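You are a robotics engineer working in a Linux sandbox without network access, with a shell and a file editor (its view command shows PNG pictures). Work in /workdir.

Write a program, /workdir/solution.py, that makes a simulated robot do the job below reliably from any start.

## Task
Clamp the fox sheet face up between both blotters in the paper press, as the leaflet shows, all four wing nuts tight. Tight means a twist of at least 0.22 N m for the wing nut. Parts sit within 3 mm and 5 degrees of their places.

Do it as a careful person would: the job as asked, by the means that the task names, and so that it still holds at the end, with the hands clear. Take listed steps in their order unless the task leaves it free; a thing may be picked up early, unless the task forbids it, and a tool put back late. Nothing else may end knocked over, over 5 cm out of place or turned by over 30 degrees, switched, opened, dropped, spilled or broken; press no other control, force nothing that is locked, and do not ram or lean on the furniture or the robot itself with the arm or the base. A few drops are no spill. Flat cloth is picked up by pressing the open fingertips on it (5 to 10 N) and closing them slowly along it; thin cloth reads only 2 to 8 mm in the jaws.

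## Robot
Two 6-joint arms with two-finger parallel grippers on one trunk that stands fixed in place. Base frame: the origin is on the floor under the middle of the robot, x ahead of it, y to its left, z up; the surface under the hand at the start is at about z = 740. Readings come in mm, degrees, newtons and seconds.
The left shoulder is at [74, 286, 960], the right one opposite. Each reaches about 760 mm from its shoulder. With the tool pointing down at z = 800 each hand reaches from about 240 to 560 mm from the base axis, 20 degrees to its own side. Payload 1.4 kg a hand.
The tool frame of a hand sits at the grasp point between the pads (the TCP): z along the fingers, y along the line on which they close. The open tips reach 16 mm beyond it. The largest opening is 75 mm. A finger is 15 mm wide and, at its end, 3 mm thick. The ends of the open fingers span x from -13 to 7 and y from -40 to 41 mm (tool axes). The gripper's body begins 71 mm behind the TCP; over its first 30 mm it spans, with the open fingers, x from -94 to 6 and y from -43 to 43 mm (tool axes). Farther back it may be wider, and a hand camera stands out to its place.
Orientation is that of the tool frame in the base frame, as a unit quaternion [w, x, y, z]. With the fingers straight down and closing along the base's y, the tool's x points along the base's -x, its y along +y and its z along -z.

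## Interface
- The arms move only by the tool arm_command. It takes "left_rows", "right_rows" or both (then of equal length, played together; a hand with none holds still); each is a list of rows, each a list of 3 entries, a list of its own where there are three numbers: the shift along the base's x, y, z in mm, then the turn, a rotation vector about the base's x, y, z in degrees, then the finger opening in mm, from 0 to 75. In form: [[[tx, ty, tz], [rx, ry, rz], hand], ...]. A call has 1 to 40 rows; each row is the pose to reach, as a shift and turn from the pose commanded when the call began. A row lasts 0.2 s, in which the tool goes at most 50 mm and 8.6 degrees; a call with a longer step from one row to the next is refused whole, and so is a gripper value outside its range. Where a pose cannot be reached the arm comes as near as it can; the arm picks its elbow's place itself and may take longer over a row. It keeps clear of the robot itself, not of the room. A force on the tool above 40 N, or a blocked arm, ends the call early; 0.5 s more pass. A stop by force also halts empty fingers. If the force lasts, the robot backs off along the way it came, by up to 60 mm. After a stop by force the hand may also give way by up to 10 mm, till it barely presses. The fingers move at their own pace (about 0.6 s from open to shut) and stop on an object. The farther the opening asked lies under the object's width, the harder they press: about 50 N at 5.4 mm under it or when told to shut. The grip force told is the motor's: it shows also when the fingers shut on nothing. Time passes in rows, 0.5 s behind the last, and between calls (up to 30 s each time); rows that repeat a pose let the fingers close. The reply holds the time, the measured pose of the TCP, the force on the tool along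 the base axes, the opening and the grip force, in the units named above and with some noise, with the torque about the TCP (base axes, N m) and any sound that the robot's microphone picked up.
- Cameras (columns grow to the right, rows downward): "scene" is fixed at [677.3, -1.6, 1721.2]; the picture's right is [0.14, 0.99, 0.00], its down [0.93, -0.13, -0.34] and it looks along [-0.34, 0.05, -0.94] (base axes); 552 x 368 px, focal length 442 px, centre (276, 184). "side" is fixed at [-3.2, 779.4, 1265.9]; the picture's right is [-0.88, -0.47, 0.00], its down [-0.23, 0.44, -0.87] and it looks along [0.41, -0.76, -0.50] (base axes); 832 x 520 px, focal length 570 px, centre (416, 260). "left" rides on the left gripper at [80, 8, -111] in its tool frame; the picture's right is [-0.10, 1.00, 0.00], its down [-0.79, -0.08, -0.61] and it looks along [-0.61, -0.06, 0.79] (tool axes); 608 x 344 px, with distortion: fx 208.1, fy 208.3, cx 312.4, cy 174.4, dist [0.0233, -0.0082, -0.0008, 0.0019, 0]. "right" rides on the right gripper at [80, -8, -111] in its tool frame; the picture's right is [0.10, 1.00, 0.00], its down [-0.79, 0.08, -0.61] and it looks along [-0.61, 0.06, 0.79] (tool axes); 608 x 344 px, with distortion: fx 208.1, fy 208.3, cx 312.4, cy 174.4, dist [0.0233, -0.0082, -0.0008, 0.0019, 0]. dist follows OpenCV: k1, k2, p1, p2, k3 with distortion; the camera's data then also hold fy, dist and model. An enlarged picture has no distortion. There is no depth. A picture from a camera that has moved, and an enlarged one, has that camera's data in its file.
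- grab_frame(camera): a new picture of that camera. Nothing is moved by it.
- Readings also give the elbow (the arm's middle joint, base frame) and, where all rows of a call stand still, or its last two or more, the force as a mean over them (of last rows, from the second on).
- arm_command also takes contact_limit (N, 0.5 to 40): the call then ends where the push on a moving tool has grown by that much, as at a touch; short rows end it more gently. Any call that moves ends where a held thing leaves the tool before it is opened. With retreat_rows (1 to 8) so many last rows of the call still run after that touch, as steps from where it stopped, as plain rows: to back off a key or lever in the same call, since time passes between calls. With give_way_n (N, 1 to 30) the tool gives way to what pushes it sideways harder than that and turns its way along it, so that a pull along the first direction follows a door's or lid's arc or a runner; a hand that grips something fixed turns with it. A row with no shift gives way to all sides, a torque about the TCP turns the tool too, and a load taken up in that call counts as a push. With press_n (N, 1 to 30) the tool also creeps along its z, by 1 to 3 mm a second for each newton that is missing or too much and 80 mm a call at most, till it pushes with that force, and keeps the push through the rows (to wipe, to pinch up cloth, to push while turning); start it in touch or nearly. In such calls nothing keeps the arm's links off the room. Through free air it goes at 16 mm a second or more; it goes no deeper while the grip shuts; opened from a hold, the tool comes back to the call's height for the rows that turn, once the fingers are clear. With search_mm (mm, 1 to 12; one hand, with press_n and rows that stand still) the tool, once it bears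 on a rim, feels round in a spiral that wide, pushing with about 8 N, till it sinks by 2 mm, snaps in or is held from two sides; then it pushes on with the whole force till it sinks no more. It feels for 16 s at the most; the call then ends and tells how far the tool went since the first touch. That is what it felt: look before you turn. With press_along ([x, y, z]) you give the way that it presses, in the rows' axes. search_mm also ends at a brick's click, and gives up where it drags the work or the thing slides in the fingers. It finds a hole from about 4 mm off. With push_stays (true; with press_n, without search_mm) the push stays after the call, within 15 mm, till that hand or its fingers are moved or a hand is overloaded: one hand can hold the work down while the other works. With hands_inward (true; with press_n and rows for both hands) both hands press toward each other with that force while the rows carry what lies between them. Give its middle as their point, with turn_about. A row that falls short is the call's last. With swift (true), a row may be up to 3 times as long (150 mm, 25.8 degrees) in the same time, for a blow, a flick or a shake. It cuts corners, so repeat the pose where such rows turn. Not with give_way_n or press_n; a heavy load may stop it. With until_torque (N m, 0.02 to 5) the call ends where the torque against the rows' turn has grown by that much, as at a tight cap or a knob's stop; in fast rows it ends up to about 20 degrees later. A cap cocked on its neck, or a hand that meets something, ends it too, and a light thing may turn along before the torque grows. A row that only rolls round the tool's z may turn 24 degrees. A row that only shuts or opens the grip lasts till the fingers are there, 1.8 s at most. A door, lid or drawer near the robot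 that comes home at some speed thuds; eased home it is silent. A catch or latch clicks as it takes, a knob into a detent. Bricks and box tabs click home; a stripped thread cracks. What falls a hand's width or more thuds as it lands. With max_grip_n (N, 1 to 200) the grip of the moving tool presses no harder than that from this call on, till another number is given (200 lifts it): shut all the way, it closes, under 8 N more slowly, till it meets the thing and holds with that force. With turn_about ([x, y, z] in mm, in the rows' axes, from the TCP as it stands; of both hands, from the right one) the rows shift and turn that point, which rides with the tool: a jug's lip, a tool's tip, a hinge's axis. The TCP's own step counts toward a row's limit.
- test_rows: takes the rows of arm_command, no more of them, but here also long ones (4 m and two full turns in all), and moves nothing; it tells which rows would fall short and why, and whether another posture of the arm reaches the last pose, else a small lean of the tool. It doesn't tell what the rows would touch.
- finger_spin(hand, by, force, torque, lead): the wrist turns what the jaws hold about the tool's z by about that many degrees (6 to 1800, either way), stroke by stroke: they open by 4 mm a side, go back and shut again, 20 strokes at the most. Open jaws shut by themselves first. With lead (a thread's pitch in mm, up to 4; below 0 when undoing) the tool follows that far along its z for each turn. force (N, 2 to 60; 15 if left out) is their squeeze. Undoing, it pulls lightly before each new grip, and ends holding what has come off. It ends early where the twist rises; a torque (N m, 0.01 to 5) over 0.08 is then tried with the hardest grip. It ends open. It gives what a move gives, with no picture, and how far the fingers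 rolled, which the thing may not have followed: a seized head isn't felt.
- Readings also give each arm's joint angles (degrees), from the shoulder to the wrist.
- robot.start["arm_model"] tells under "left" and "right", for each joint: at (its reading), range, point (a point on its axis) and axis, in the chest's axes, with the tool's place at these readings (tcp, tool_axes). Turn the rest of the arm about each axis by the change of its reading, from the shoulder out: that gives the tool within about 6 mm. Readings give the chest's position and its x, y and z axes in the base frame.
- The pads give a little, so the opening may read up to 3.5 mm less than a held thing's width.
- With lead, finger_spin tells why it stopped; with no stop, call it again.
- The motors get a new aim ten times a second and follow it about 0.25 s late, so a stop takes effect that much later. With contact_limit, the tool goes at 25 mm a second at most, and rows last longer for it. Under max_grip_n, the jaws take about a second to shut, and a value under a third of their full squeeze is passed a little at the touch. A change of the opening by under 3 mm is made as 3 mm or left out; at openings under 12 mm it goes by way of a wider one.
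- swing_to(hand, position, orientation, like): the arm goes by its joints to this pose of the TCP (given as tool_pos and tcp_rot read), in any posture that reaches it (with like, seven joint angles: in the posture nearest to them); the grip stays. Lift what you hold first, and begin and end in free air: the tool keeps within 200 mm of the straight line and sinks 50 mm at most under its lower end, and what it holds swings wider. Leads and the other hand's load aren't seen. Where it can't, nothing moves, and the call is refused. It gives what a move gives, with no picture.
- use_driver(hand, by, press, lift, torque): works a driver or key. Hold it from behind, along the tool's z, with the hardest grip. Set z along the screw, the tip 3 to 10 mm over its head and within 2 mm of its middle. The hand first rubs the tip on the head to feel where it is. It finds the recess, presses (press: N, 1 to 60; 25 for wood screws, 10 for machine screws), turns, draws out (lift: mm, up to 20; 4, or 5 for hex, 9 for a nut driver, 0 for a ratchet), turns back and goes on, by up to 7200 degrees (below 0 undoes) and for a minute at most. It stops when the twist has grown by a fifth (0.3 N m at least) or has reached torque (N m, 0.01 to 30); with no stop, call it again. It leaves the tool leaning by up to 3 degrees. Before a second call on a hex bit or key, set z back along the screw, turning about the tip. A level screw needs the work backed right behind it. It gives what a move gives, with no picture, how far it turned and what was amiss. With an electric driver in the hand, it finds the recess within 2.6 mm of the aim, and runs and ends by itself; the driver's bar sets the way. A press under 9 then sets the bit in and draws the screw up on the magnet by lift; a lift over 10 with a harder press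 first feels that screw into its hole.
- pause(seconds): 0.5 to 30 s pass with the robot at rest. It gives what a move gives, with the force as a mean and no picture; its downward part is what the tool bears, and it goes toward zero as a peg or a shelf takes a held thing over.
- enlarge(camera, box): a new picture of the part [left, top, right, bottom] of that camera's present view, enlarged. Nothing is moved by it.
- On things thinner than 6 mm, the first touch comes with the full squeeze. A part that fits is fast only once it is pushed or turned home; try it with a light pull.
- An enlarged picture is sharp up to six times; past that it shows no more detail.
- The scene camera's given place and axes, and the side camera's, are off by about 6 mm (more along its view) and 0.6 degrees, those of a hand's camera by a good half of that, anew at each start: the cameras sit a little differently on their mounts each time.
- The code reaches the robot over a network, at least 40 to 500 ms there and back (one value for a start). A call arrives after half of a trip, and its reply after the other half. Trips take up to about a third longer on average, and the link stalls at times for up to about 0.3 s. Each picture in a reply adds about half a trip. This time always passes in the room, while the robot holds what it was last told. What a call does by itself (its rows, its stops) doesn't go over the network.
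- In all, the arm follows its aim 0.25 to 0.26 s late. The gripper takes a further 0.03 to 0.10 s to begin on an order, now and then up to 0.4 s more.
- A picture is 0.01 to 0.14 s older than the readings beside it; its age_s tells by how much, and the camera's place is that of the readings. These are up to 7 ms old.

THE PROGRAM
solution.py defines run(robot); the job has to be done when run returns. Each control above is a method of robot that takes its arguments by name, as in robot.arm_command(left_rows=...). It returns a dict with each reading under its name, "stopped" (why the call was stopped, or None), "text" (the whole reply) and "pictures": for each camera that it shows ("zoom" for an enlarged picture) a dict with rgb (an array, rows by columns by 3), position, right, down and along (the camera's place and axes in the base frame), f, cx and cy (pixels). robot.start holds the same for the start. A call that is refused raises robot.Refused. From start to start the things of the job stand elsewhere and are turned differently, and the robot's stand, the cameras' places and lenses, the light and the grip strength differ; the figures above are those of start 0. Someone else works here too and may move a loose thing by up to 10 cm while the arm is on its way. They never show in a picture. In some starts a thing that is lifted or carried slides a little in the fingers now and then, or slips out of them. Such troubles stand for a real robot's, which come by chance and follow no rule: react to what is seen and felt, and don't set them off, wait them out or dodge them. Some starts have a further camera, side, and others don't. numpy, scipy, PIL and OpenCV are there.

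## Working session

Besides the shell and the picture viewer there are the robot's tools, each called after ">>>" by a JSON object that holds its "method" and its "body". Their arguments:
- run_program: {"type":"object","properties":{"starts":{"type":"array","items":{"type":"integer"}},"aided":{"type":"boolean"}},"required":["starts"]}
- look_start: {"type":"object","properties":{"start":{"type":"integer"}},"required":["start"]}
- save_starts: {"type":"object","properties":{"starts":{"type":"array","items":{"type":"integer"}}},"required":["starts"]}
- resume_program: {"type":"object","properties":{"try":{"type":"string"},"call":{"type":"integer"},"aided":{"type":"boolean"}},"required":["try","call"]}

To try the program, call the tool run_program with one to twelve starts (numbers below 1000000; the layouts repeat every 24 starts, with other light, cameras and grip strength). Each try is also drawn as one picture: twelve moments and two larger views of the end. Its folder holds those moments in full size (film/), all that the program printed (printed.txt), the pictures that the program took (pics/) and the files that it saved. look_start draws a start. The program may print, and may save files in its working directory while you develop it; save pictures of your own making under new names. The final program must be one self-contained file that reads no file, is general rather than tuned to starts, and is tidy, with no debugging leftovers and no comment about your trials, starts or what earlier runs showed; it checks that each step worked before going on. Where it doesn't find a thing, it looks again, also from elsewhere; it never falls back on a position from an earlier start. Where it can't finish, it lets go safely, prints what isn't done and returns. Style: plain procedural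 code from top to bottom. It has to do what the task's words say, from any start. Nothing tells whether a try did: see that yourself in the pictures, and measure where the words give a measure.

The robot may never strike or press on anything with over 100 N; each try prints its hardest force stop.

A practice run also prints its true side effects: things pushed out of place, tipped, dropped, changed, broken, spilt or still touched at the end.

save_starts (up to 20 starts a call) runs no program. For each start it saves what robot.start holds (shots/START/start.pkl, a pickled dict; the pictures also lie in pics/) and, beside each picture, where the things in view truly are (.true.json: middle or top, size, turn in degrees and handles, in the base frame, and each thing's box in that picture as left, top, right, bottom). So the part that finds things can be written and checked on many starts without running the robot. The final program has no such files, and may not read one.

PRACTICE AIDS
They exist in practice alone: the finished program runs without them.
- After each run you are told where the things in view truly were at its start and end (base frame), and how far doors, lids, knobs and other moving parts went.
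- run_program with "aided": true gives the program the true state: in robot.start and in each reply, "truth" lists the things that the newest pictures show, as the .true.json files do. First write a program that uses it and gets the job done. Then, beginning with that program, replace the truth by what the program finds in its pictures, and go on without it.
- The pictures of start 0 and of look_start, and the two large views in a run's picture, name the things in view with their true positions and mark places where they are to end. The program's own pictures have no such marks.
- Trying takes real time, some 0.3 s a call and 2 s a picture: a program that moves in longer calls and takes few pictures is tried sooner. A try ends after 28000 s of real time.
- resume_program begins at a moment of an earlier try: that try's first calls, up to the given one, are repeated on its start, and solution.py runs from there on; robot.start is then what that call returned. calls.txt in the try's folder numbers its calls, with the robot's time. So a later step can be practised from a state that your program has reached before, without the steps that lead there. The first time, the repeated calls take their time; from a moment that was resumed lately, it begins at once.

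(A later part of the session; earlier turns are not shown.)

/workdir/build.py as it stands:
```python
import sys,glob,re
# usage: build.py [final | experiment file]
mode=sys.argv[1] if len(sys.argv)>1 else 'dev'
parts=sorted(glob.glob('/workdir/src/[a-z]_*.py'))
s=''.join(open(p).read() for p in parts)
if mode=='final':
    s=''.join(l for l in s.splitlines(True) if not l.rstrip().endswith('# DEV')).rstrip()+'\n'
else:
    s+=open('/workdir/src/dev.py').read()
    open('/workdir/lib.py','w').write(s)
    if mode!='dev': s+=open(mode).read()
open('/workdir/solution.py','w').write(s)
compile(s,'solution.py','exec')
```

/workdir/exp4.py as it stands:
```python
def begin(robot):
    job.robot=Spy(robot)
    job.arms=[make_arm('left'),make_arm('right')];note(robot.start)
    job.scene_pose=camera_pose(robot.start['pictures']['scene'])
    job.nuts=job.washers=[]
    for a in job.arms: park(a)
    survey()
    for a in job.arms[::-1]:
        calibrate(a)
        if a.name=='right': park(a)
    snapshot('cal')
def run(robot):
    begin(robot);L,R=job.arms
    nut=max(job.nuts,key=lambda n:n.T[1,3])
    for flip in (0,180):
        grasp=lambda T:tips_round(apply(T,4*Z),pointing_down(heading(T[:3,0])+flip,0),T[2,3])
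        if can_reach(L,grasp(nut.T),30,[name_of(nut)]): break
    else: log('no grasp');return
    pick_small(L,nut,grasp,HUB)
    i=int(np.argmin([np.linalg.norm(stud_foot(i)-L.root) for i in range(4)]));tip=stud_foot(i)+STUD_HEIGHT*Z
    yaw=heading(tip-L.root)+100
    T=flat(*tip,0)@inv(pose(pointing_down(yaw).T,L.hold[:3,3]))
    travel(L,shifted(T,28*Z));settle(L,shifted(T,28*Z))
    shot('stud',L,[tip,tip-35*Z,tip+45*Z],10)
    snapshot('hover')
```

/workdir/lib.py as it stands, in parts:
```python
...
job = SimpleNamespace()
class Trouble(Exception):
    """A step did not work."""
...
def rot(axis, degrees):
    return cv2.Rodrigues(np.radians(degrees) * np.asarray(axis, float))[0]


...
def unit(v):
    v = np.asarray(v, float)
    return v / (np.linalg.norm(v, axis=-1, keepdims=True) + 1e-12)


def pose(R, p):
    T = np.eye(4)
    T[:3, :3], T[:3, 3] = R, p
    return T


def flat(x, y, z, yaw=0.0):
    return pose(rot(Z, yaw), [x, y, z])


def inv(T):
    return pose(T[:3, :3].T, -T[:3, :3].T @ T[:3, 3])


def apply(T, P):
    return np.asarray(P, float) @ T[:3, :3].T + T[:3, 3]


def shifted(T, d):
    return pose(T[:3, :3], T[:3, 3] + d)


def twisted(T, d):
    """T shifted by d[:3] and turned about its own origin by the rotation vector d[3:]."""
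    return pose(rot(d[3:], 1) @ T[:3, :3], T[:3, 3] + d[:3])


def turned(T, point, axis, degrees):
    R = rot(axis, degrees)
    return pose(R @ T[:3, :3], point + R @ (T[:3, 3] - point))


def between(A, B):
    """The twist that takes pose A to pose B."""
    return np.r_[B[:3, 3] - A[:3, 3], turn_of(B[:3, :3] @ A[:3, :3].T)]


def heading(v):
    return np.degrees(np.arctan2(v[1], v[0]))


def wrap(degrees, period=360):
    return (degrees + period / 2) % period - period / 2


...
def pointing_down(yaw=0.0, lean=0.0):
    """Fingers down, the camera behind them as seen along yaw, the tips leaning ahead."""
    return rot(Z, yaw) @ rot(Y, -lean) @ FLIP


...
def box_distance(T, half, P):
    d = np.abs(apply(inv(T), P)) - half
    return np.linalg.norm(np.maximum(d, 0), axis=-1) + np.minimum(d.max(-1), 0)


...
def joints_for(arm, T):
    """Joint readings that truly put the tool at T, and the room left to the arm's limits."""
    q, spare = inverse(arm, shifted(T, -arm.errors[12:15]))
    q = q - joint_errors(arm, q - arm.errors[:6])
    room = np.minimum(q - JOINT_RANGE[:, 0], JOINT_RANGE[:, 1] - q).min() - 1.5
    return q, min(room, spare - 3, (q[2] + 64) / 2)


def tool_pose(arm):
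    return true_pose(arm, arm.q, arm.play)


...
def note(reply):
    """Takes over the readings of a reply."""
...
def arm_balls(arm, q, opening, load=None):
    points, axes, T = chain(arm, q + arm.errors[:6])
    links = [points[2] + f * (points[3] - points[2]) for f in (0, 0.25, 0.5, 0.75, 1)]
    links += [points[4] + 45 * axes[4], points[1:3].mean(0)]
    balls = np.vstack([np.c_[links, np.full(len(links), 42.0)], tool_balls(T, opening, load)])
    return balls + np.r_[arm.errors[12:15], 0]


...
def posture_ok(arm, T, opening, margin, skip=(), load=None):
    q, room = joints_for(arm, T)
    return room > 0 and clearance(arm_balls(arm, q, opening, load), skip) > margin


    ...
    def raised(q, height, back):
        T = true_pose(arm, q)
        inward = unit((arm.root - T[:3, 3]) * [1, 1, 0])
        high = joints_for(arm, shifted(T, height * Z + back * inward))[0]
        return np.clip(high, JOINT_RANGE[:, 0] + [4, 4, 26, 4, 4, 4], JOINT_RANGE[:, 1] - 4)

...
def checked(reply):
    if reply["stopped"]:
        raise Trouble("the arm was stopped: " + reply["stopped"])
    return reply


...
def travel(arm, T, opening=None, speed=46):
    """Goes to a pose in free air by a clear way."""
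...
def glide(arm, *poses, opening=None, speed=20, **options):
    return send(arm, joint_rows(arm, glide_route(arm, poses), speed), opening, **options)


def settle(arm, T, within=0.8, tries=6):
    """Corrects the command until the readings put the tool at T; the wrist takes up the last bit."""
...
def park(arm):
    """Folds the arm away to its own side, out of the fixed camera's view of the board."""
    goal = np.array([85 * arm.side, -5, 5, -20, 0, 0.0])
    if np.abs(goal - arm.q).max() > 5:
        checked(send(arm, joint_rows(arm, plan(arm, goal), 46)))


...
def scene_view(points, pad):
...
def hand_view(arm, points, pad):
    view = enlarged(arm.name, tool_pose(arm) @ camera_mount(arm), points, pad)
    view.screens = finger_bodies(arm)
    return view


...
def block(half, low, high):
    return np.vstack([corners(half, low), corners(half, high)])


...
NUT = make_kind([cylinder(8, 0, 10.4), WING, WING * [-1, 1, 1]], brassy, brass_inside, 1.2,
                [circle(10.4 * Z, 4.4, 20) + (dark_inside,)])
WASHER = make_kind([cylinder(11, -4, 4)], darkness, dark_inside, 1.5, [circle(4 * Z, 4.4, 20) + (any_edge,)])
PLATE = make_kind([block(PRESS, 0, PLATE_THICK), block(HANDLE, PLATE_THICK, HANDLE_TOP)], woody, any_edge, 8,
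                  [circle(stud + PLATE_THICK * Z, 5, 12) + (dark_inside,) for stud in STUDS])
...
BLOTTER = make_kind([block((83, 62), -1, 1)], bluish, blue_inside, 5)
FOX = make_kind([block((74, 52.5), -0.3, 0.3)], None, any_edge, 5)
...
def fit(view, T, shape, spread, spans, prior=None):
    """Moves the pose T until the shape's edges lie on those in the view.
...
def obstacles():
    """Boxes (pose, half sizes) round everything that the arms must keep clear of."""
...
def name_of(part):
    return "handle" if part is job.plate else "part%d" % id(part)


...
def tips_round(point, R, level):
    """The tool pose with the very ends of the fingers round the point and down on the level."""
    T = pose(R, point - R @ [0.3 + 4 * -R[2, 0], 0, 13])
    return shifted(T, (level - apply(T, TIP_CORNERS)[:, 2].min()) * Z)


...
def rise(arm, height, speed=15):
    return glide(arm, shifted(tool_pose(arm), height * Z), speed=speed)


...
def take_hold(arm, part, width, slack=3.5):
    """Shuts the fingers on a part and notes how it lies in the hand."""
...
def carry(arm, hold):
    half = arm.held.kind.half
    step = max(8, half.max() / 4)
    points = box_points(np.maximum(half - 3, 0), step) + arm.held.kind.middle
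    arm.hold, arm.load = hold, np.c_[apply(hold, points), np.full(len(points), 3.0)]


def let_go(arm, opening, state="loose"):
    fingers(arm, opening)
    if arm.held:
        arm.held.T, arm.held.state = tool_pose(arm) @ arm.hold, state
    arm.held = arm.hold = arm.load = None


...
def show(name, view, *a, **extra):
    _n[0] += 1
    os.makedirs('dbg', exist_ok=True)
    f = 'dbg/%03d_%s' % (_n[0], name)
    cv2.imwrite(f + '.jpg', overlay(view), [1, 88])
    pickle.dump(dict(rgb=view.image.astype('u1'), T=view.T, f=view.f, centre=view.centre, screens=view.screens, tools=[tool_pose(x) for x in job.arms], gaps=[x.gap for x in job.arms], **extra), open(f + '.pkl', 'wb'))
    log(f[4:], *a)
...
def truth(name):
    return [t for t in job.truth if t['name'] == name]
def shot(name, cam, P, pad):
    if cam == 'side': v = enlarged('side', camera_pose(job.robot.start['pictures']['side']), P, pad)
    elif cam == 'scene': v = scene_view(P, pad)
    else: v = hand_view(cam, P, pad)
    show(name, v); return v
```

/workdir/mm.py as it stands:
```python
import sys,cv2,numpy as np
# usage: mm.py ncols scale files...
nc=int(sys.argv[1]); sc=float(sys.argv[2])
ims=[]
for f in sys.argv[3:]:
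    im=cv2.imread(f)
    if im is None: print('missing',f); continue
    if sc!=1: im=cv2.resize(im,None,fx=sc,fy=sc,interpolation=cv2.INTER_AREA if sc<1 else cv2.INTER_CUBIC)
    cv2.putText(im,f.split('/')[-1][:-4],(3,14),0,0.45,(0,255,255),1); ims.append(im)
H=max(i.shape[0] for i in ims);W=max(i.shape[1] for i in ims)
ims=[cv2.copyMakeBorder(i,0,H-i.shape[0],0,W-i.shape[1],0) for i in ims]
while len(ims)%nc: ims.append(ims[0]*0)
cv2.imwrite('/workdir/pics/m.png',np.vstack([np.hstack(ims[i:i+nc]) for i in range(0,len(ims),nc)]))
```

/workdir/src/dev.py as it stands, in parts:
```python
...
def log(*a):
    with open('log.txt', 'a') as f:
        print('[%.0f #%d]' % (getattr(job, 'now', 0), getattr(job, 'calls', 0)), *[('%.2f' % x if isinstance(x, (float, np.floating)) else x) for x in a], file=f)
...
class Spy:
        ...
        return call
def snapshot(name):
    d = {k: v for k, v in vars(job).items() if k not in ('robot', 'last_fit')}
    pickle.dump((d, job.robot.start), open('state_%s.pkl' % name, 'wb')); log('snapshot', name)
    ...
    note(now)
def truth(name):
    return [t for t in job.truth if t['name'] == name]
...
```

>>> {"method": "run_program", "body": {"starts": [12], "aided": true}}

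```text
start 12: the program crashed; ended at 68 s after 52 calls; force stops 0; side effects: none; picture: runs/012_start12/film.png
truly, at the start (base frame, mm): press base middle [458.0, 200.0, 776.0], turned -90.0 degrees; blotter middle [483.0, -58.0, 815.0], turned 90.0 degrees; fox sheet middle [483.0, -11.0, 805.0], turned -90.0 degrees; blotter middle [483.0, -108.0, 815.0], turned 90.0 degrees; press plate middle [478.0, 549.0, 767.0], turned 30.0 degrees; spacer washer middle [532.0, 332.0, 752.0], turned -164.0 degrees; spacer washer middle [422.0, 333.0, 752.0], turned 34.0 degrees; spacer washer middle [311.0, 481.0, 752.0], turned 90.0 degrees; spacer washer middle [282.0, 570.0, 752.0], turned -98.0 degrees; wing nut middle [326.0, 40.0, 758.0], turned 160.0 degrees; wing nut middle [326.0, -22.0, 758.0], turned 175.0 degrees; wing nut middle [326.0, -84.0, 758.0], turned -170.0 degrees; wing nut middle [333.0, -152.0, 756.0], turned 136.0 degrees; press drawing board middle [438.0, 200.0, 744.0], turned -90.0 degrees; sheet holder middle [483.0, -60.0, 762.0], turned -90.0 degrees; leaflet middle [740.0, 233.0, 873.0], turned -89.0 degrees
truly, at the end (base frame, mm): press base middle [458.0, 200.0, 776.0], turned -90.0 degrees; blotter middle [483.0, -58.0, 815.0], turned 90.0 degrees; fox sheet middle [483.0, -11.0, 805.0], turned -90.0 degrees; blotter middle [483.0, -108.0, 815.0], turned 90.0 degrees; press plate middle [478.0, 549.0, 767.0], turned 30.0 degrees; spacer washer middle [532.0, 332.0, 752.0], turned -164.0 degrees; spacer washer middle [422.0, 333.0, 752.0], turned 34.0 degrees; spacer washer middle [311.0, 481.0, 752.0], turned 90.0 degrees; spacer washer middle [282.0, 570.0, 752.0], turned -98.0 degrees; wing nut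 middle [326.0, 40.0, 758.0], turned 160.0 degrees; wing nut middle [326.0, -22.0, 758.0], turned 175.0 degrees; wing nut middle [326.0, -84.0, 758.0], turned -170.0 degrees; wing nut middle [333.0, -152.0, 756.0], turned 136.0 degrees; press drawing board middle [438.0, 200.0, 744.0], turned -90.0 degrees; leaflet middle [740.0, 233.0, 873.0], turned -89.0 degrees; sheet holder middle [483.0, -60.0, 762.0], turned -90.0 degrees
Traceback (most recent call last):
  File "solution.py", line 1250, in run
    begin(robot);L,R=job.arms
    ~~~~~^^^^^^^
  File "solution.py", line 1248, in begin
    snapshot('cal')
    ~~~~~~~~^^^^^^^
  File "solution.py", line 1224, in snapshot
    pickle.dump((d, job.robot.start), open('state_%s.pkl' % name, 'wb')); log('snapshot', name)
    ~~~~~~~~~~~^^^^^^^^^^^^^^^^^^^^^^^^^^^^^^^^^^^^^^^^^^^^^^^^^^^^^^^^^
_pickle.PicklingError: Can't pickle <function brassy at 0x7f40b83d4680>: import of module '<run_path>' failed
```

```bash
cd /workdir && python3 - <<'EOF'
s=open('src/dev.py').read()
a=s.index('def snapshot');b=s.index('def truth')
s=s[:a]+'''KINDS = dict(NUT=NUT, WASHER=WASHER, PLATE=PLATE, BLOTTER=BLOTTER, FOX=FOX)
class _P(pickle.Pickler):
    def persistent_id(s, o):
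        for k, v in KINDS.items():
            if o is v: return k
class _U(pickle.Unpickler):
    def persistent_load(s, k): return KINDS[k]
def snapshot(name):
    d = {k: v for k, v in vars(job).items() if k not in ('robot', 'last_fit')}
    with open('state_%s.pkl' % name, 'wb') as f: _P(f).dump((d, job.robot.start))
    log('snapshot', name)
def load_state(f):
    d, start = _U(open(f, 'rb')).load()
    vars(job).update(d); return start
def restore(robot, f):
    start = load_state(f); calls = job.calls
    now = robot.start
    job.robot = Spy(robot); job.robot.start = start; job.calls = calls
    if 'left_tool_pos' in now: note(now)
'''+s[b:]
open('src/dev.py','w').write(s)
EOF
python3 build.py exp4.py; grep -v small runs/012_start12/log.txt | cut -c1-220
```

```text
[7 #5] 001_board [478. 538. 762.] 0.00 0.91
[7 #6] 002_board [456. 188. 762.] 1.00 0
[7 #8] 003_board [478. 536. 762.] 0.00 0.92
[7 #9] 004_board [458. 188. 762.] 1.00 0
[7 #10] 005_rack [485.55 -75.35 744.14] 0.38 0.73
[19 #24] 017_cal 1.00
[19 #24] tips [-2.    1.24  0.23 -0.18 -0.19  0.17] 1.00
[19 #24] cal right 1 1 [-0.16 -0.17 -0.11 -1.   -0.97 -1.22 -0.   -0.01 -0.   -0.02 -0.    0.   -9.64 -8.37 -3.06  2.02 -1.22 -0.24 -0.02  0.01  0.07] rms 0.25
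[22 #27] 018_cal 1.00
[22 #27] tips [-1.91  1.21  0.07 -0.09 -0.07  0.12] 0.91
[26 #30] 019_cal 1.00
[26 #30] tips [-2.02  1.22  0.18 -0.18 -0.13  0.11] 0.97
[30 #33] 020_cal 1.00
[30 #33] tips [-2.16  1.26  0.49 -0.09 -0.16  0.14] 0.99
[33 #36] 021_cal 1.00
[33 #36] tips [-2.17  1.37  0.48 -0.09 -0.19  0.19] 0.98
[33 #36] cal right 5 5 [  0.56   0.57  -0.02  -1.82  -1.88  -1.9    0.    -0.04   0.08   0.1    0.65  -0.    -5.06 -13.15   3.5    1.34  -0.71  -0.75   0.1    0.35   0.24] rms 0.70
[48 #40] 022_cal 1.00
[48 #40] tips [ 2.48  1.62 -6.89 -0.16 -0.21  0.15] 0.99
[48 #40] cal left 1 1 [ -0.73  -0.06  -0.27  -0.43   1.1   -1.77   0.    -0.    -0.01  -0.     0.    -0.    -1.76 -11.25   0.85  -2.59  -1.47   6.8    0.03   0.07   0.08] rms 0.43
[55 #43] 023_cal 1.00
[55 #43] tips [ 2.61  1.91 -7.17 -0.11 -0.11  0.13] 0.94
[60 #46] 024_cal 0.99
[60 #46] tips [ 2.85  1.74 -7.34 -0.24 -0.08  0.26] 0.94
[63 #49] 025_cal 1.00
[63 #49] tips [ 2.69  1.71 -7.33 -0.08 -0.11  0.13] 0.97
[68 #52] 026_cal 1.00
[68 #52] tips [ 2.31  1.82 -6.64 -0.12 -0.17  0.17] 0.98
[68 #52] cal left 5 5 [  0.06  -0.14  -0.24  -1.12   0.76  -2.59  -0.     0.04   0.28   0.3    0.    -0.    -3.4  -15.14   2.2   -2.74  -1.25   7.1    0.23   0.06   0.04] rms 0.67
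```

>>> {"method": "run_program", "body": {"starts": [12], "aided": true}}

```text
start 12: the program ran to its end; ended at 68 s after 52 calls; force stops 0; side effects: none; picture: runs/013_start12/film.png
truly, at the start (base frame, mm): press base middle [458.0, 200.0, 776.0], turned -90.0 degrees; blotter middle [483.0, -58.0, 815.0], turned 90.0 degrees; fox sheet middle [483.0, -11.0, 805.0], turned -90.0 degrees; blotter middle [483.0, -108.0, 815.0], turned 90.0 degrees; press plate middle [478.0, 549.0, 767.0], turned 30.0 degrees; spacer washer middle [532.0, 332.0, 752.0], turned -164.0 degrees; spacer washer middle [422.0, 333.0, 752.0], turned 34.0 degrees; spacer washer middle [311.0, 481.0, 752.0], turned 90.0 degrees; spacer washer middle [282.0, 570.0, 752.0], turned -98.0 degrees; wing nut middle [326.0, 40.0, 758.0], turned 160.0 degrees; wing nut middle [326.0, -22.0, 758.0], turned 175.0 degrees; wing nut middle [326.0, -84.0, 758.0], turned -170.0 degrees; wing nut middle [333.0, -152.0, 756.0], turned 136.0 degrees; press drawing board middle [438.0, 200.0, 744.0], turned -90.0 degrees; sheet holder middle [483.0, -60.0, 762.0], turned -90.0 degrees; leaflet middle [740.0, 233.0, 873.0], turned -89.0 degrees
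truly, at the end (base frame, mm): press base middle [458.0, 200.0, 776.0], turned -90.0 degrees; blotter middle [483.0, -58.0, 815.0], turned 90.0 degrees; fox sheet middle [483.0, -11.0, 805.0], turned -90.0 degrees; blotter middle [483.0, -108.0, 815.0], turned 90.0 degrees; press plate middle [478.0, 549.0, 767.0], turned 30.0 degrees; spacer washer middle [532.0, 332.0, 752.0], turned -164.0 degrees; spacer washer middle [422.0, 333.0, 752.0], turned 34.0 degrees; spacer washer middle [311.0, 481.0, 752.0], turned 90.0 degrees; spacer washer middle [282.0, 570.0, 752.0], turned -98.0 degrees; wing nut middle [326.0, 40.0, 758.0], turned 160.0 degrees; wing nut middle [326.0, -22.0, 758.0], turned 175.0 degrees; wing nut middle [326.0, -84.0, 758.0], turned -170.0 degrees; wing nut middle [333.0, -152.0, 756.0], turned 136.0 degrees; press drawing board middle [438.0, 200.0, 744.0], turned -90.0 degrees; leaflet middle [740.0, 233.0, 873.0], turned -89.0 degrees; sheet holder middle [483.0, -60.0, 762.0], turned -90.0 degrees
```

```bash
cd /workdir && tail -2 runs/013_start12/log.txt; cat > t1.py <<'EOF'
from lib import *
load_state('runs/013_start12/state_cal.pkl');L,R=job.arms
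nut=max(job.nuts,key=lambda n:n.T[1,3]);print(nut.T)
for flip in (0,180):
    T=tips_round(apply(nut.T,4*Z),pointing_down(heading(nut.T[:3,0])+flip,0),nut.T[2,3]);print(T,joints_for(L,T))
    b=arm_balls(L,joints_for(L,T)[0],30)
    for n,(B,h) in obstacles().items():
        d=box_distance(B,h,b[:,:3])-b[:,3]
        if d.min()<10: print(n,d.min(),d.argmin(),b[d.argmin()])
EOF
python3 t1.py
```

```text
[68 #52] snapshot cal
[68 #52] no grasp
[[ -0.95  -0.33  -0.02 329.01]
 [  0.33  -0.95   0.02  28.41]
 [ -0.03   0.02   1.   748.03]
 [  0.     0.     0.     1.  ]]
[[  0.95  -0.33   0.   328.64]
 [ -0.33  -0.95   0.    28.6 ]
 [  0.     0.    -1.   765.03]
 [  0.     0.     0.     1.  ]] (array([ -46.45,   31.93,   28.24,  -58.58,   -0.79, -150.06]), np.float64(-33.56405234063075))
table 8.717009347239582 7 [326.43  12.35 750.72   2.  ]
board 0.717009347239582 7 [326.43  12.35 750.72   2.  ]
part140434920150768 6.0611216561529915 7 [326.43  12.35 750.72   2.  ]
[[ -0.95   0.33   0.   329.21]
 [  0.33   0.95   0.    28.41]
 [  0.     0.    -1.   765.03]
 [  0.     0.     0.     1.  ]] (array([-40.8 ,  45.23,   3.24, -47.12,  -0.79,  24.29]), np.float64(33.62113492067747))
table 9.75261831735179 7 [331.3   44.86 751.75   2.  ]
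board 1.7526183173517893 7 [331.3   44.86 751.75   2.  ]
part140434920151680 -1.093545082306015 48 [400.47 -30.13 843.99  12.  ]
part140434920150768 6.091881434315937 13 [345.79  40.95 761.78   3.  ]
```

```bash
cd /workdir && cat > src/h_sheets.py <<'EOF'
# ---------------------------------------------------------------- sheets

SHEET_OPENING, SHEET_BITE = 30, 15


def stack_height(count):
    return sum(2 * sheet.kind.half[2] for sheet in job.sheets[:count])


def sheet_places(index):
    """The poses that the sheet may have on the base; a blotter may lie either way up."""
    kind = job.sheets[index].kind
    return [job.base @ flat(0, 0, stack_height(index) + kind.half[2], yaw) @ pose(rot(Y, flip), 0 * Z)
            for yaw in (0, 180) for flip in ((0,) if kind is FOX else (0, 180))]


def propped(place, kind, tilt):
    """The sheet with its far edge at its place and its held edge raised."""
    return turned(place, apply(place, -kind.half[1] * Y), unit(np.cross(place[:3, 1], Z)), tilt)


def sheet_grip(kind, side, lean):
    """The tool in the sheet's axes, holding the middle of its top edge."""
    R = np.c_[side * X, side * Z, -Y] @ rot(Y, -lean)
    return pose(R, (kind.half[1] - SHEET_BITE) * Y - R @ (16 * Z))


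def easing_down(place, kind, hold, tilt):
    """Tool poses in which the open lower finger lets the sheet's edge sink and then slides from under it."""
    held = propped(place, kind, tilt) @ inv(hold)
    back, axis = place[:3, 1], unit(np.cross(place[:3, 1], Z))
    R = rot(axis, max(0, 50 - tilt)) @ held[:3, :3]
    tip = [0, -np.sign(R[2, 1]) * SHEET_OPENING / 2, 16]
    up_finger = rot(axis, max(tilt, 50)) @ back
    edges = [(apply(propped(place, kind, a), kind.half[1] * Y), bite)
             for a, bite in zip(np.linspace(tilt - 8, 7, 6), np.linspace(12, 8, 6))]
    poses = [pose(R, edge - bite * up_finger - R @ tip) for edge, bite in edges]
    return poses + [shifted(poses[-1], 16 * back), shifted(poses[-1], 22 * back + 30 * Z)]


def plan_sheet(index):
    """The arm, grip, place and tilt with the most room for taking this sheet and laying it."""
    sheet, options = job.sheets[index], []
    skip = [name_of(other) for other in job.sheets[:index + 1]]
    for arm, side, lean in itertools.product(job.arms, (1, -1), (0, 12, 24, 36)):
        grip = sheet_grip(sheet.kind, side, lean)
        taking = [sheet.T @ grip, shifted(sheet.T @ grip, 50 * Z)]
        room = min(joints_for(arm, T)[1] for T in taking)
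        if room < 2 or not posture_ok(arm, taking[0], SHEET_OPENING, 6, skip):
            continue
        for place, tilt in itertools.product(sheet_places(index), (35, 45, 55)):
            laying = [propped(place, sheet.kind, tilt) @ grip] + easing_down(place, sheet.kind, inv(grip), tilt)[3:]
            laying.append(shifted(laying[0], 30 * Z))
            least = min([room] + [joints_for(arm, T)[1] for T in laying])
            if least > 2 and all(posture_ok(arm, T, SHEET_OPENING, 8, skip + ["base"]) for T in laying):
                options.append((min(least, 15) - lean / 6 - tilt / 4 - 4 * arm.side, arm, grip, place, tilt))
    if not options:
        raise Trouble("no hand can bring the sheet to the press")
    log("sheet plan", len(options), [(o[0], o[1].name, o[4]) for o in [max(options, key=lambda o: o[0])]])  # DEV
    return max(options, key=lambda o: o[0])[1:]


def take_sheet(arm, sheet, grip):
    above = shifted(sheet.T @ grip, 45 * Z)
    beside = shifted(above, 45 * sheet.T[:3, 2])
    travel(arm, beside if posture_ok(arm, beside, SHEET_OPENING, 10) else above, SHEET_OPENING)
    view = hand_view(arm, apply(sheet.T, sheet.kind.body[0]), 15)
    view.screens += [apply(other.T, other.kind.body[0]) for other in job.sheets if other.state == "racked"
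                     and (other.T[:3, 3] - sheet.T[:3, 3]) @ sheet.T[:3, 2] > 10]
    T, found = fit(view, sheet.T, sheet.kind, [6, 6, 2, 2, 1, 3], [14, 9, 5, 3, 2])
    show("sheet", view, between(sheet.T, T), found)  # DEV
    if found < 0.4:
        raise Trouble("a sheet is not where it was seen")
    sheet.T = T
    checked(glide(arm, shifted(T @ grip, 30 * Z)))
    settle(arm, shifted(T @ grip, 30 * Z), 2)
    checked(glide(arm, T @ grip, speed=10))
    settle(arm, T @ grip, 1.2)
    take_hold(arm, sheet, 2 * sheet.kind.half[2])
    checked(rise(arm, 45, 10))


def see_held_sheet(arm):
    sheet, expected = arm.held, tool_pose(arm) @ arm.hold
    view = scene_view(apply(expected, sheet.kind.body[0]), 20)
    T, found = fit(view, expected, sheet.kind, [5, 5, 1.5, 2, 2, 3], [14, 9, 5, 3, 2])
    show("held", view, between(expected, T), found)  # DEV
    if found < 0.5:
        raise Trouble("the sheet is not in the hand as it was")
    carry(arm, inv(tool_pose(arm)) @ T)


def lay_sheet(arm, place, tilt):
    sheet = arm.held
    wanted = propped(place, sheet.kind, tilt)
    travel(arm, shifted(wanted, 25 * Z) @ inv(arm.hold))
    for height in (10, 4):
        see_held_sheet(arm)
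        T = shifted(wanted, height * Z) @ inv(arm.hold)
        checked(glide(arm, T, speed=10))
        settle(arm, T, 0.7)
    see_held_sheet(arm)
    T = wanted @ inv(arm.hold)
    checked(glide(arm, shifted(T, -Z), speed=3))
    see_held_sheet(arm)  # DEV
    log("touch", between(wanted, tool_pose(arm) @ arm.hold), arm.force)  # DEV
    poses = easing_down(place, sheet.kind, arm.hold, tilt)
    let_go(arm, SHEET_OPENING, "laid")
    sheet.T = place
    shot("opened", "side", apply(place, sheet.kind.body[0]), 60) if "side" in job.robot.start["pictures"] else 0  # DEV
    checked(glide(arm, *poses[:6], speed=8))
    shot("lowered", "side", apply(place, sheet.kind.body[0]), 60) if "side" in job.robot.start["pictures"] else 0  # DEV
    checked(glide(arm, *poses[6:], speed=8))


def sheet_offset(index):
    """How far the laid sheet is from its place: shift and turn."""
    sheet = job.sheets[index]
    view = scene_view(apply(sheet.T, sheet.kind.body[0]), 25)
    T, found = fit(view, sheet.T, sheet.kind, [10, 10, 0.01, 0.01, 0.01, 5], [16, 10, 5, 3, 2])
    show("laid", view, between(sheet.T, T), found)  # DEV


EOF
cat > exp5.py <<'EOF'
def rel(name):
    job.robot.grab_frame(camera='scene')
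    b=truth('press base')[0]
    for t in truth(name): log('TRUE',name,np.subtract(t['centre'],b['centre']),wrap(t['yaw']-b['yaw'],180),t['tilt'],t['foot_top_z'])
def run(robot):
    restore(robot,'/workdir/runs/013_start12/state_cal.pkl');L,R=job.arms
    park(L)
    for i in range(3):
        arm,grip,place,tilt=plan_sheet(i)
        take_sheet(arm,job.sheets[i],grip)
        lay_sheet(arm,place,tilt)
        park(arm)
        sheet_offset(i);rel('blotter');rel('fox sheet')
    snapshot('sheets')
EOF
python3 build.py exp5.py; cat > t1.py <<'EOF'
from lib import *
import time
load_state('runs/013_start12/state_cal.pkl');L,R=job.arms
for i in range(3):
    t=time.time();arm,grip,place,tilt=plan_sheet(i);print(arm.name,tilt,time.time()-t);print(job.sheets[i].T@grip);print(propped(place,job.sheets[i].kind,tilt)@grip)
    job.sheets[i].T=place
EOF
python3 t1.py; cat log.txt; rm log.txt
```

```text
right 35 0.19317388534545898
[[ -0.91  -0.01   0.41 479.04]
 [  0.01   1.     0.03 -75.53]
 [ -0.41   0.03  -0.91 876.58]
 [  0.     0.     0.     1.  ]]
[[ -0.92  -0.     0.4  453.57]
 [  0.33   0.57   0.75 150.33]
 [ -0.23   0.82  -0.52 842.4 ]
 [  0.     0.     0.     1.  ]]
right 35 0.13515639305114746
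[[ -0.91  -0.01   0.41 478.74]
 [  0.01   1.     0.03 -28.2 ]
 [ -0.41   0.03  -0.91 857.58]
 [  0.     0.     0.     1.  ]]
[[ -0.92  -0.     0.4  453.53]
 [  0.33   0.57   0.75 156.39]
 [ -0.23   0.82  -0.52 832.81]
 [  0.     0.     0.     1.  ]]
right 35 0.12816619873046875
[[  -0.98   -0.01    0.21  482.54]
 [   0.      1.      0.04 -125.55]
 [  -0.21    0.03   -0.98  877.61]
 [   0.      0.      0.      1.  ]]
[[ -0.98  -0.     0.2  456.76]
 [  0.16   0.57   0.8  149.5 ]
 [ -0.12   0.82  -0.56 845.6 ]
 [  0.     0.     0.     1.  ]]
[68 #52] sheet plan 14 [(6.25, 'right', 35)]
[68 #52] sheet plan 12 [(6.25, 'right', 35)]
[68 #52] sheet plan 8 [(np.float64(7.508873885342112), 'right', 35)]
```

>>> {"method": "resume_program", "body": {"try": "013_start12", "call": 52, "aided": true}}

```text
start 12: the program ran to its end; ended at 182 s after 87 calls; force stops 0; side effects: none; picture: runs/014_start12/film.png
truly, at the start (base frame, mm): press base middle [458.0, 200.0, 776.0], turned -90.0 degrees; blotter middle [483.0, -58.0, 815.0], turned 90.0 degrees; fox sheet middle [483.0, -11.0, 805.0], turned -90.0 degrees; blotter middle [483.0, -108.0, 815.0], turned 90.0 degrees; press plate middle [478.0, 549.0, 767.0], turned 30.0 degrees; spacer washer middle [532.0, 332.0, 752.0], turned -164.0 degrees; spacer washer middle [422.0, 333.0, 752.0], turned 34.0 degrees; spacer washer middle [311.0, 481.0, 752.0], turned 90.0 degrees; spacer washer middle [282.0, 570.0, 752.0], turned -98.0 degrees; wing nut middle [326.0, 40.0, 758.0], turned 160.0 degrees; wing nut middle [326.0, -22.0, 758.0], turned 175.0 degrees; wing nut middle [326.0, -84.0, 758.0], turned -170.0 degrees; wing nut middle [333.0, -152.0, 756.0], turned 136.0 degrees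; press drawing board middle [438.0, 200.0, 744.0], turned -90.0 degrees; sheet holder middle [483.0, -60.0, 762.0], turned -90.0 degrees; leaflet middle [740.0, 233.0, 873.0], turned -89.0 degrees
truly, at the end (base frame, mm): press base middle [458.0, 200.0, 776.0], turned -90.0 degrees; blotter middle [457.0, 218.0, 771.0], turned -91.0 degrees; fox sheet middle [455.0, 233.0, 772.0], turned -90.0 degrees; blotter middle [457.0, 225.0, 774.0], turned -89.0 degrees; press plate middle [478.0, 549.0, 767.0], turned 30.0 degrees; spacer washer middle [532.0, 332.0, 752.0], turned -164.0 degrees; spacer washer middle [422.0, 333.0, 752.0], turned 34.0 degrees; spacer washer middle [311.0, 481.0, 752.0], turned 90.0 degrees; spacer washer middle [282.0, 570.0, 752.0], turned -98.0 degrees; wing nut middle [326.0, 40.0, 758.0], turned 160.0 degrees; wing nut middle [326.0, -22.0, 758.0], turned 175.0 degrees; wing nut middle [326.0, -84.0, 758.0], turned -170.0 degrees; wing nut middle [335.0, -153.0, 756.0], turned 136.0 degrees; folded shirt middle [403.0, -545.0, 771.0], turned -89.0 degrees; folded shirt middle [413.0, -540.0, 750.0], turned -91.0 degrees
```

```bash
cd /workdir && d=$(ls -d runs/* | tail -1); cut -c1-200 $d/log.txt; python3 mm.py 4 0.5 $(ls $d/dbg/*.jpg | head -20)
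```

```text
[72 #53] sheet plan 14 [(6.25, 'right', 35)]
[77 #55] 001_sheet [ 4.36 -0.95  0.31 -5.54 -0.37 -0.22] 0.86
[81 #58] gap 1.00 2.00
[86 #61] 002_held [-5.36  4.1  -1.07 -1.21  0.86  0.69] 0.83
[90 #66] 003_held [ 0.41 -0.34 -1.55  0.08  0.17 -0.01] 0.89
[92 #69] 004_held [-0.37 -0.37 -2.04  0.17 -0.11  0.3 ] 0.96
[94 #71] 005_held [ 0.1  -0.04 -2.22  0.18  0.32 -0.04] 0.94
[94 #71] touch [ 1.38 -0.62 -2.29  0.23 -0.07 -0.14] [-1.9 -1.8 -0.2]
[95 #73] 006_opened
[98 #75] 007_lowered
[107 #78] 008_laid [-2.18 -1.52 -0.   -0.   -0.   -1.83] 0.25
[107 #79] TRUE blotter [-1. 18. -5.] -1.00 0 [770.0, 772.0]
[107 #79] TRUE blotter [  25. -313.   39.] 0.00 89 [753.0, 877.0]
[107 #80] TRUE fox sheet [  25. -214.   29.] 0.00 88 [753.0, 858.0]
[107 #80] sheet plan 12 [(6.25, 'right', 35)]
[112 #82] 009_sheet [ 3.53 -3.55  0.69 -2.22 -0.09 -0.52] 0.55
[117 #85] gap 0.00 0.60
[122 #88] 010_held [-1.88  1.52 -0.04 -0.42  1.34  0.15] 0.96
[124 #91] 011_held [-0.55 -0.21  0.21  0.19  0.1   0.05] 0.99
[128 #97] 012_held [-0.15 -0.03  0.07 -0.11  0.1  -0.03] 0.97
[130 #99] 013_held [ 0.37  0.66  0.08  0.09 -0.18  0.05] 0.97
[130 #99] touch [-0.2   0.42 -0.39  0.11 -0.03  0.06] [-0.2 -0.6  1.6]
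[131 #101] 014_opened
[134 #103] 015_lowered
[143 #106] 016_laid [-1.97  8.69  0.    0.   -0.   -1.39] 0.67
[143 #107] TRUE blotter [-1. 18. -5.] -1.00 0 [770.0, 772.0]
[143 #107] TRUE blotter [  24. -315.   39.] 15.00 90 [753.0, 877.0]
[143 #108] TRUE fox sheet [-2. 14. -4.] 0.00 0 [772.0, 773.0]
[143 #108] sheet plan 8 [(np.float64(7.508873885342112), 'right', 35)]
[148 #110] 017_sheet [ 1.75 -8.08 -0.01 -4.24 -0.1  -0.99] 0.86
[152 #113] gap 1.00 2.00
[157 #116] 018_held [-3.06  1.64 -2.21 -0.7   0.92  0.35] 0.74
[160 #120] 019_held [-0.23 -0.56 -2.4   0.07  0.51  0.15] 0.72
[166 #127] settle gave up [-0.31 -0.77 -0.48 -0.06 -0.04 -0.02]
[166 #128] 020_held [-0.14 -0.45 -2.14  0.46  0.66 -0.63] 0.75
[168 #130] 021_held [-0.02  0.78  0.03 -0.14 -0.51  0.35] 0.74
[168 #130] touch [ 0.99  0.94  2.19  0.01 -0.68  0.4 ] [-1.5 -1.3  0.5]
[169 #132] 022_opened
[173 #134] 023_lowered
[181 #137] 024_laid [-0.55 -0.   -0.   -0.   -0.   -0.32] 0.31
[181 #138] TRUE blotter [-1. 18. -5.] -1.00 0 [770.0, 772.0]
[181 #138] TRUE blotter [-1. 25. -2.] 1.00 0 [773.0, 775.0]
[181 #139] TRUE fox sheet [-3. 33. -4.] 0.00 0 [772.0, 773.0]
[181 #139] snapshot sheets
```

View /workdir/pics/m.png

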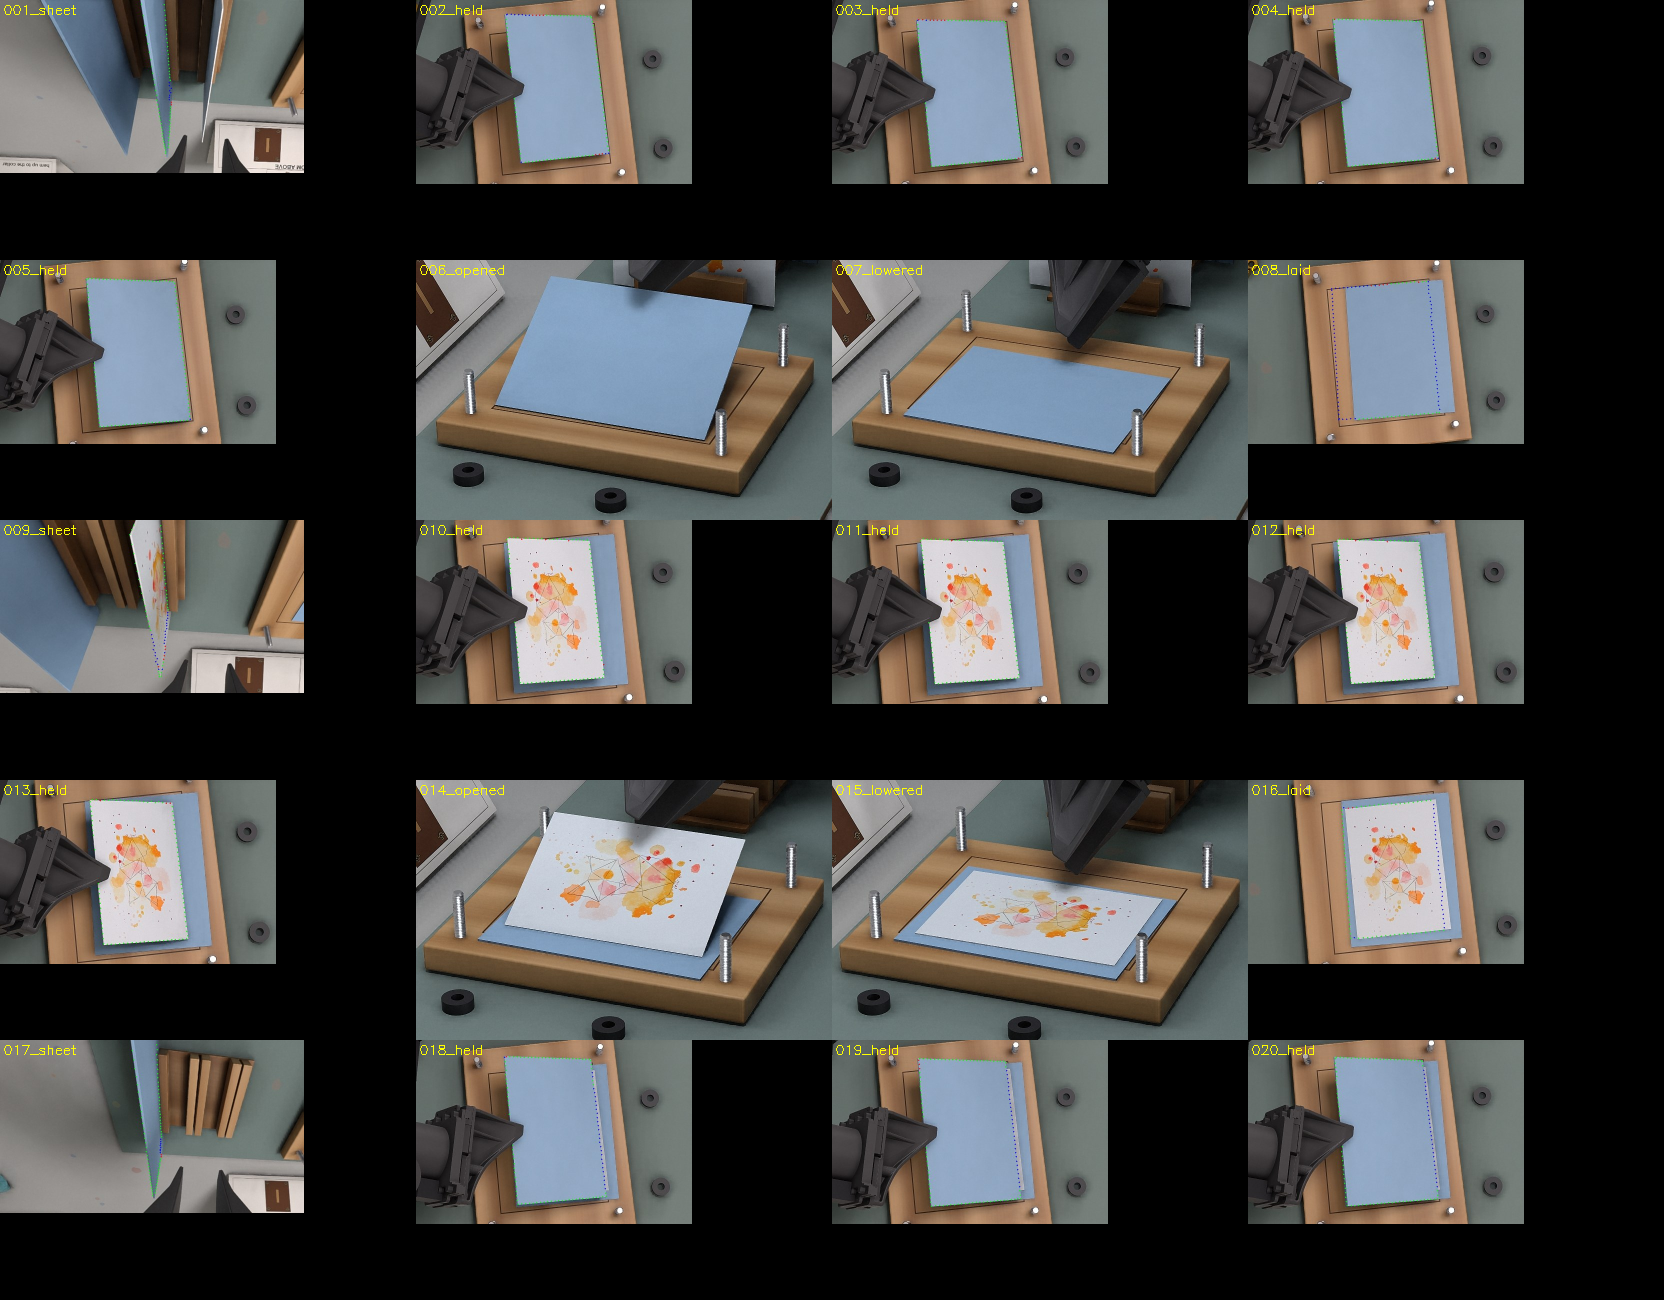

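```bash
cd /workdir && ls runs/014_start12/film runs/014_start12/pics | head -40; sed -n 53,92p runs/014_start12/calls.txt | tr '\n' ';'; python3 mm.py 2 1 runs/014_start12/dbg/00[19]_sheet.jpg runs/014_start12/dbg/017_sheet.jpg runs/014_start12/dbg/007_lowered.jpg
```

```text
runs/014_start12/film:
00_0s.png
01_19s.png
02_41s.png
03_54s.png
04_77s.png
05_94s.png
06_107s.png
07_122s.png
08_143s.png
09_151s.png
10_181s.png
11_182s.png

runs/014_start12/pics:
063_zoom.json
063_zoom.png
067_zoom.json
067_zoom.png
074_zoom.json
074_zoom.png
080_zoom.json
080_zoom.png
083_zoom.json
083_zoom.png
085_zoom.json
085_zoom.png
088_zoom.json
088_zoom.png
090_zoom.json
090_zoom.png
095_zoom.json
095_zoom.png
096_scene.json
096_scene.png
097_scene.json
097_scene.png
099_zoom.json
099_zoom.png
107_zoom.json
53 71.8 s arm_command;54 76.8 s arm_command;55 76.8 s enlarge;56 78.3 s arm_command;57 80.1 s arm_command;58 81.1 s arm_command;59 83.1 s arm_command;60 86.3 s arm_command;61 86.4 s enlarge;62 87.8 s arm_command;63 88.7 s arm_command;64 89.5 s arm_command;65 90.2 s arm_command;66 90.3 s enlarge;67 91.3 s arm_command;68 92.1 s arm_command;69 92.2 s enlarge;70 93.6 s arm_command;71 93.7 s enlarge;72 94.8 s arm_command;73 94.9 s enlarge;74 98.3 s arm_command;75 98.4 s enlarge;76 100.8 s arm_command;77 106.8 s arm_command;78 106.9 s enlarge;79 107.0 s grab_frame;80 107.2 s grab_frame;81 112.4 s arm_command;82 112.6 s enlarge;83 114.0 s arm_command;84 116.0 s arm_command;85 117.0 s arm_command;86 119.0 s arm_command;87 122.1 s arm_command;88 122.2 s enlarge;89 123.3 s arm_command;90 124.1 s arm_command;91 124.2 s enlarge;92 125.0 s arm_command;
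```

View /workdir/pics/m.png

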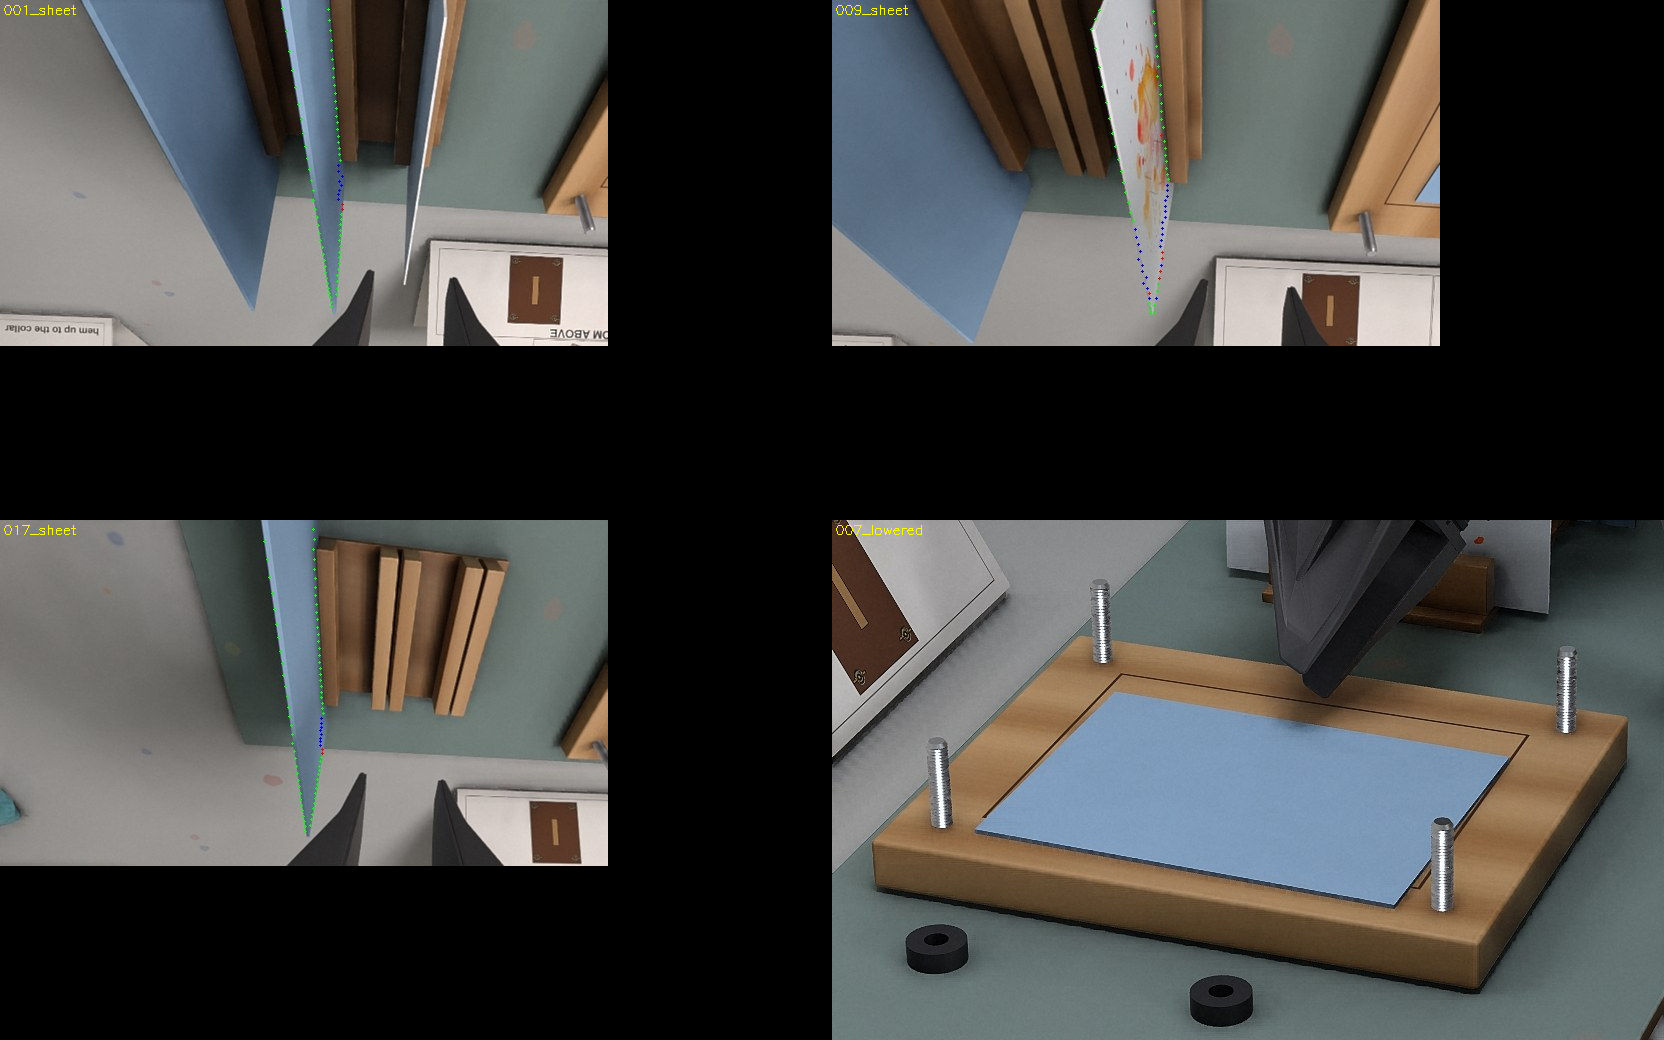

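```bash
cd /workdir && python3 - <<'EOF'
s=open('src/h_sheets.py').read()
s=s.replace('''    view.screens += [apply(other.T, other.kind.body[0]) for other in job.sheets if other.state == "racked"
                     and (other.T[:3, 3] - sheet.T[:3, 3]) @ sheet.T[:3, 2] > 10]
''','''    view.screens.append(apply(sheet.T, block((56, 18), 0, 12) - (sheet.kind.half[1] - 9) * Y))
''')
s=s.replace("[6, 6, 2, 2, 1, 3], [14, 9, 5, 3, 2]","[6, 6, 2, 0.7, 0.7, 3], [14, 9, 5, 3, 2]")
s=s.replace("beside = shifted(above, 45 * sheet.T[:3, 2])","beside = shifted(above, 55 * sheet.T[:3, 2])")
a=s.index('    poses = easing_down(place, sheet.kind, arm.hold, tilt)');b=s.index('def sheet_offset')
s=s[:a]+'''

def release_sheet(arm, place, tilt):
    sheet = arm.held
    poses = easing_down(place, sheet.kind, arm.hold, tilt)
    let_go(arm, SHEET_OPENING, "laid")
    sheet.T = place
    checked(glide(arm, *poses, speed=8))


'''+s[b:]
open('src/h_sheets.py','w').write(s)
EOF
cat > exp6.py <<'EOF'
def watch(arm,sheet,place,S):
    view=scene_view(apply(place,sheet.kind.body[0]),40)
    best=None
    for a in (0,8,16,24,32):
        T,f=fit(view,propped(place,sheet.kind,a),sheet.kind,[15,15,4,8,8,3],[22,14,9,5,3,2])
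        if best is None or f>best[1]: best=T,f
    T,f=best
    R=tool_pose(arm);tip=apply(R,[0,-np.sign(R[2,1])*arm.gap/2,16])
    log('far edge',apply(inv(place)@T,-sheet.kind.half[1]*Y),'near',apply(inv(place)@T,sheet.kind.half[1]*Y),'tip',apply(inv(place),tip),'fit',f)
    return T
def run(robot):
    restore(robot,'/workdir/runs/013_start12/state_cal.pkl');L,R=job.arms
    park(L)
    arm,grip,place,tilt=plan_sheet(0);sheet=job.sheets[0]
    take_sheet(arm,sheet,grip)
    lay_sheet(arm,place,tilt);job.place=place
    snapshot('touch')
    poses=easing_down(place,sheet.kind,arm.hold,tilt)
    let_go(arm,30,'laid');watch(arm,sheet,place,None)
    note(job.robot.pause(seconds=3));watch(arm,sheet,place,None)
    A=tool_pose(arm)
    for T in [twisted(A,between(A,poses[0])*k) for k in (.33,.66)]+poses[:6]:
        glide(arm,T,speed=8);watch(arm,sheet,place,None)
        log('     tracking',between(T,tool_pose(arm)))
EOF
python3 build.py exp6.py
```

```text
(no output)
```

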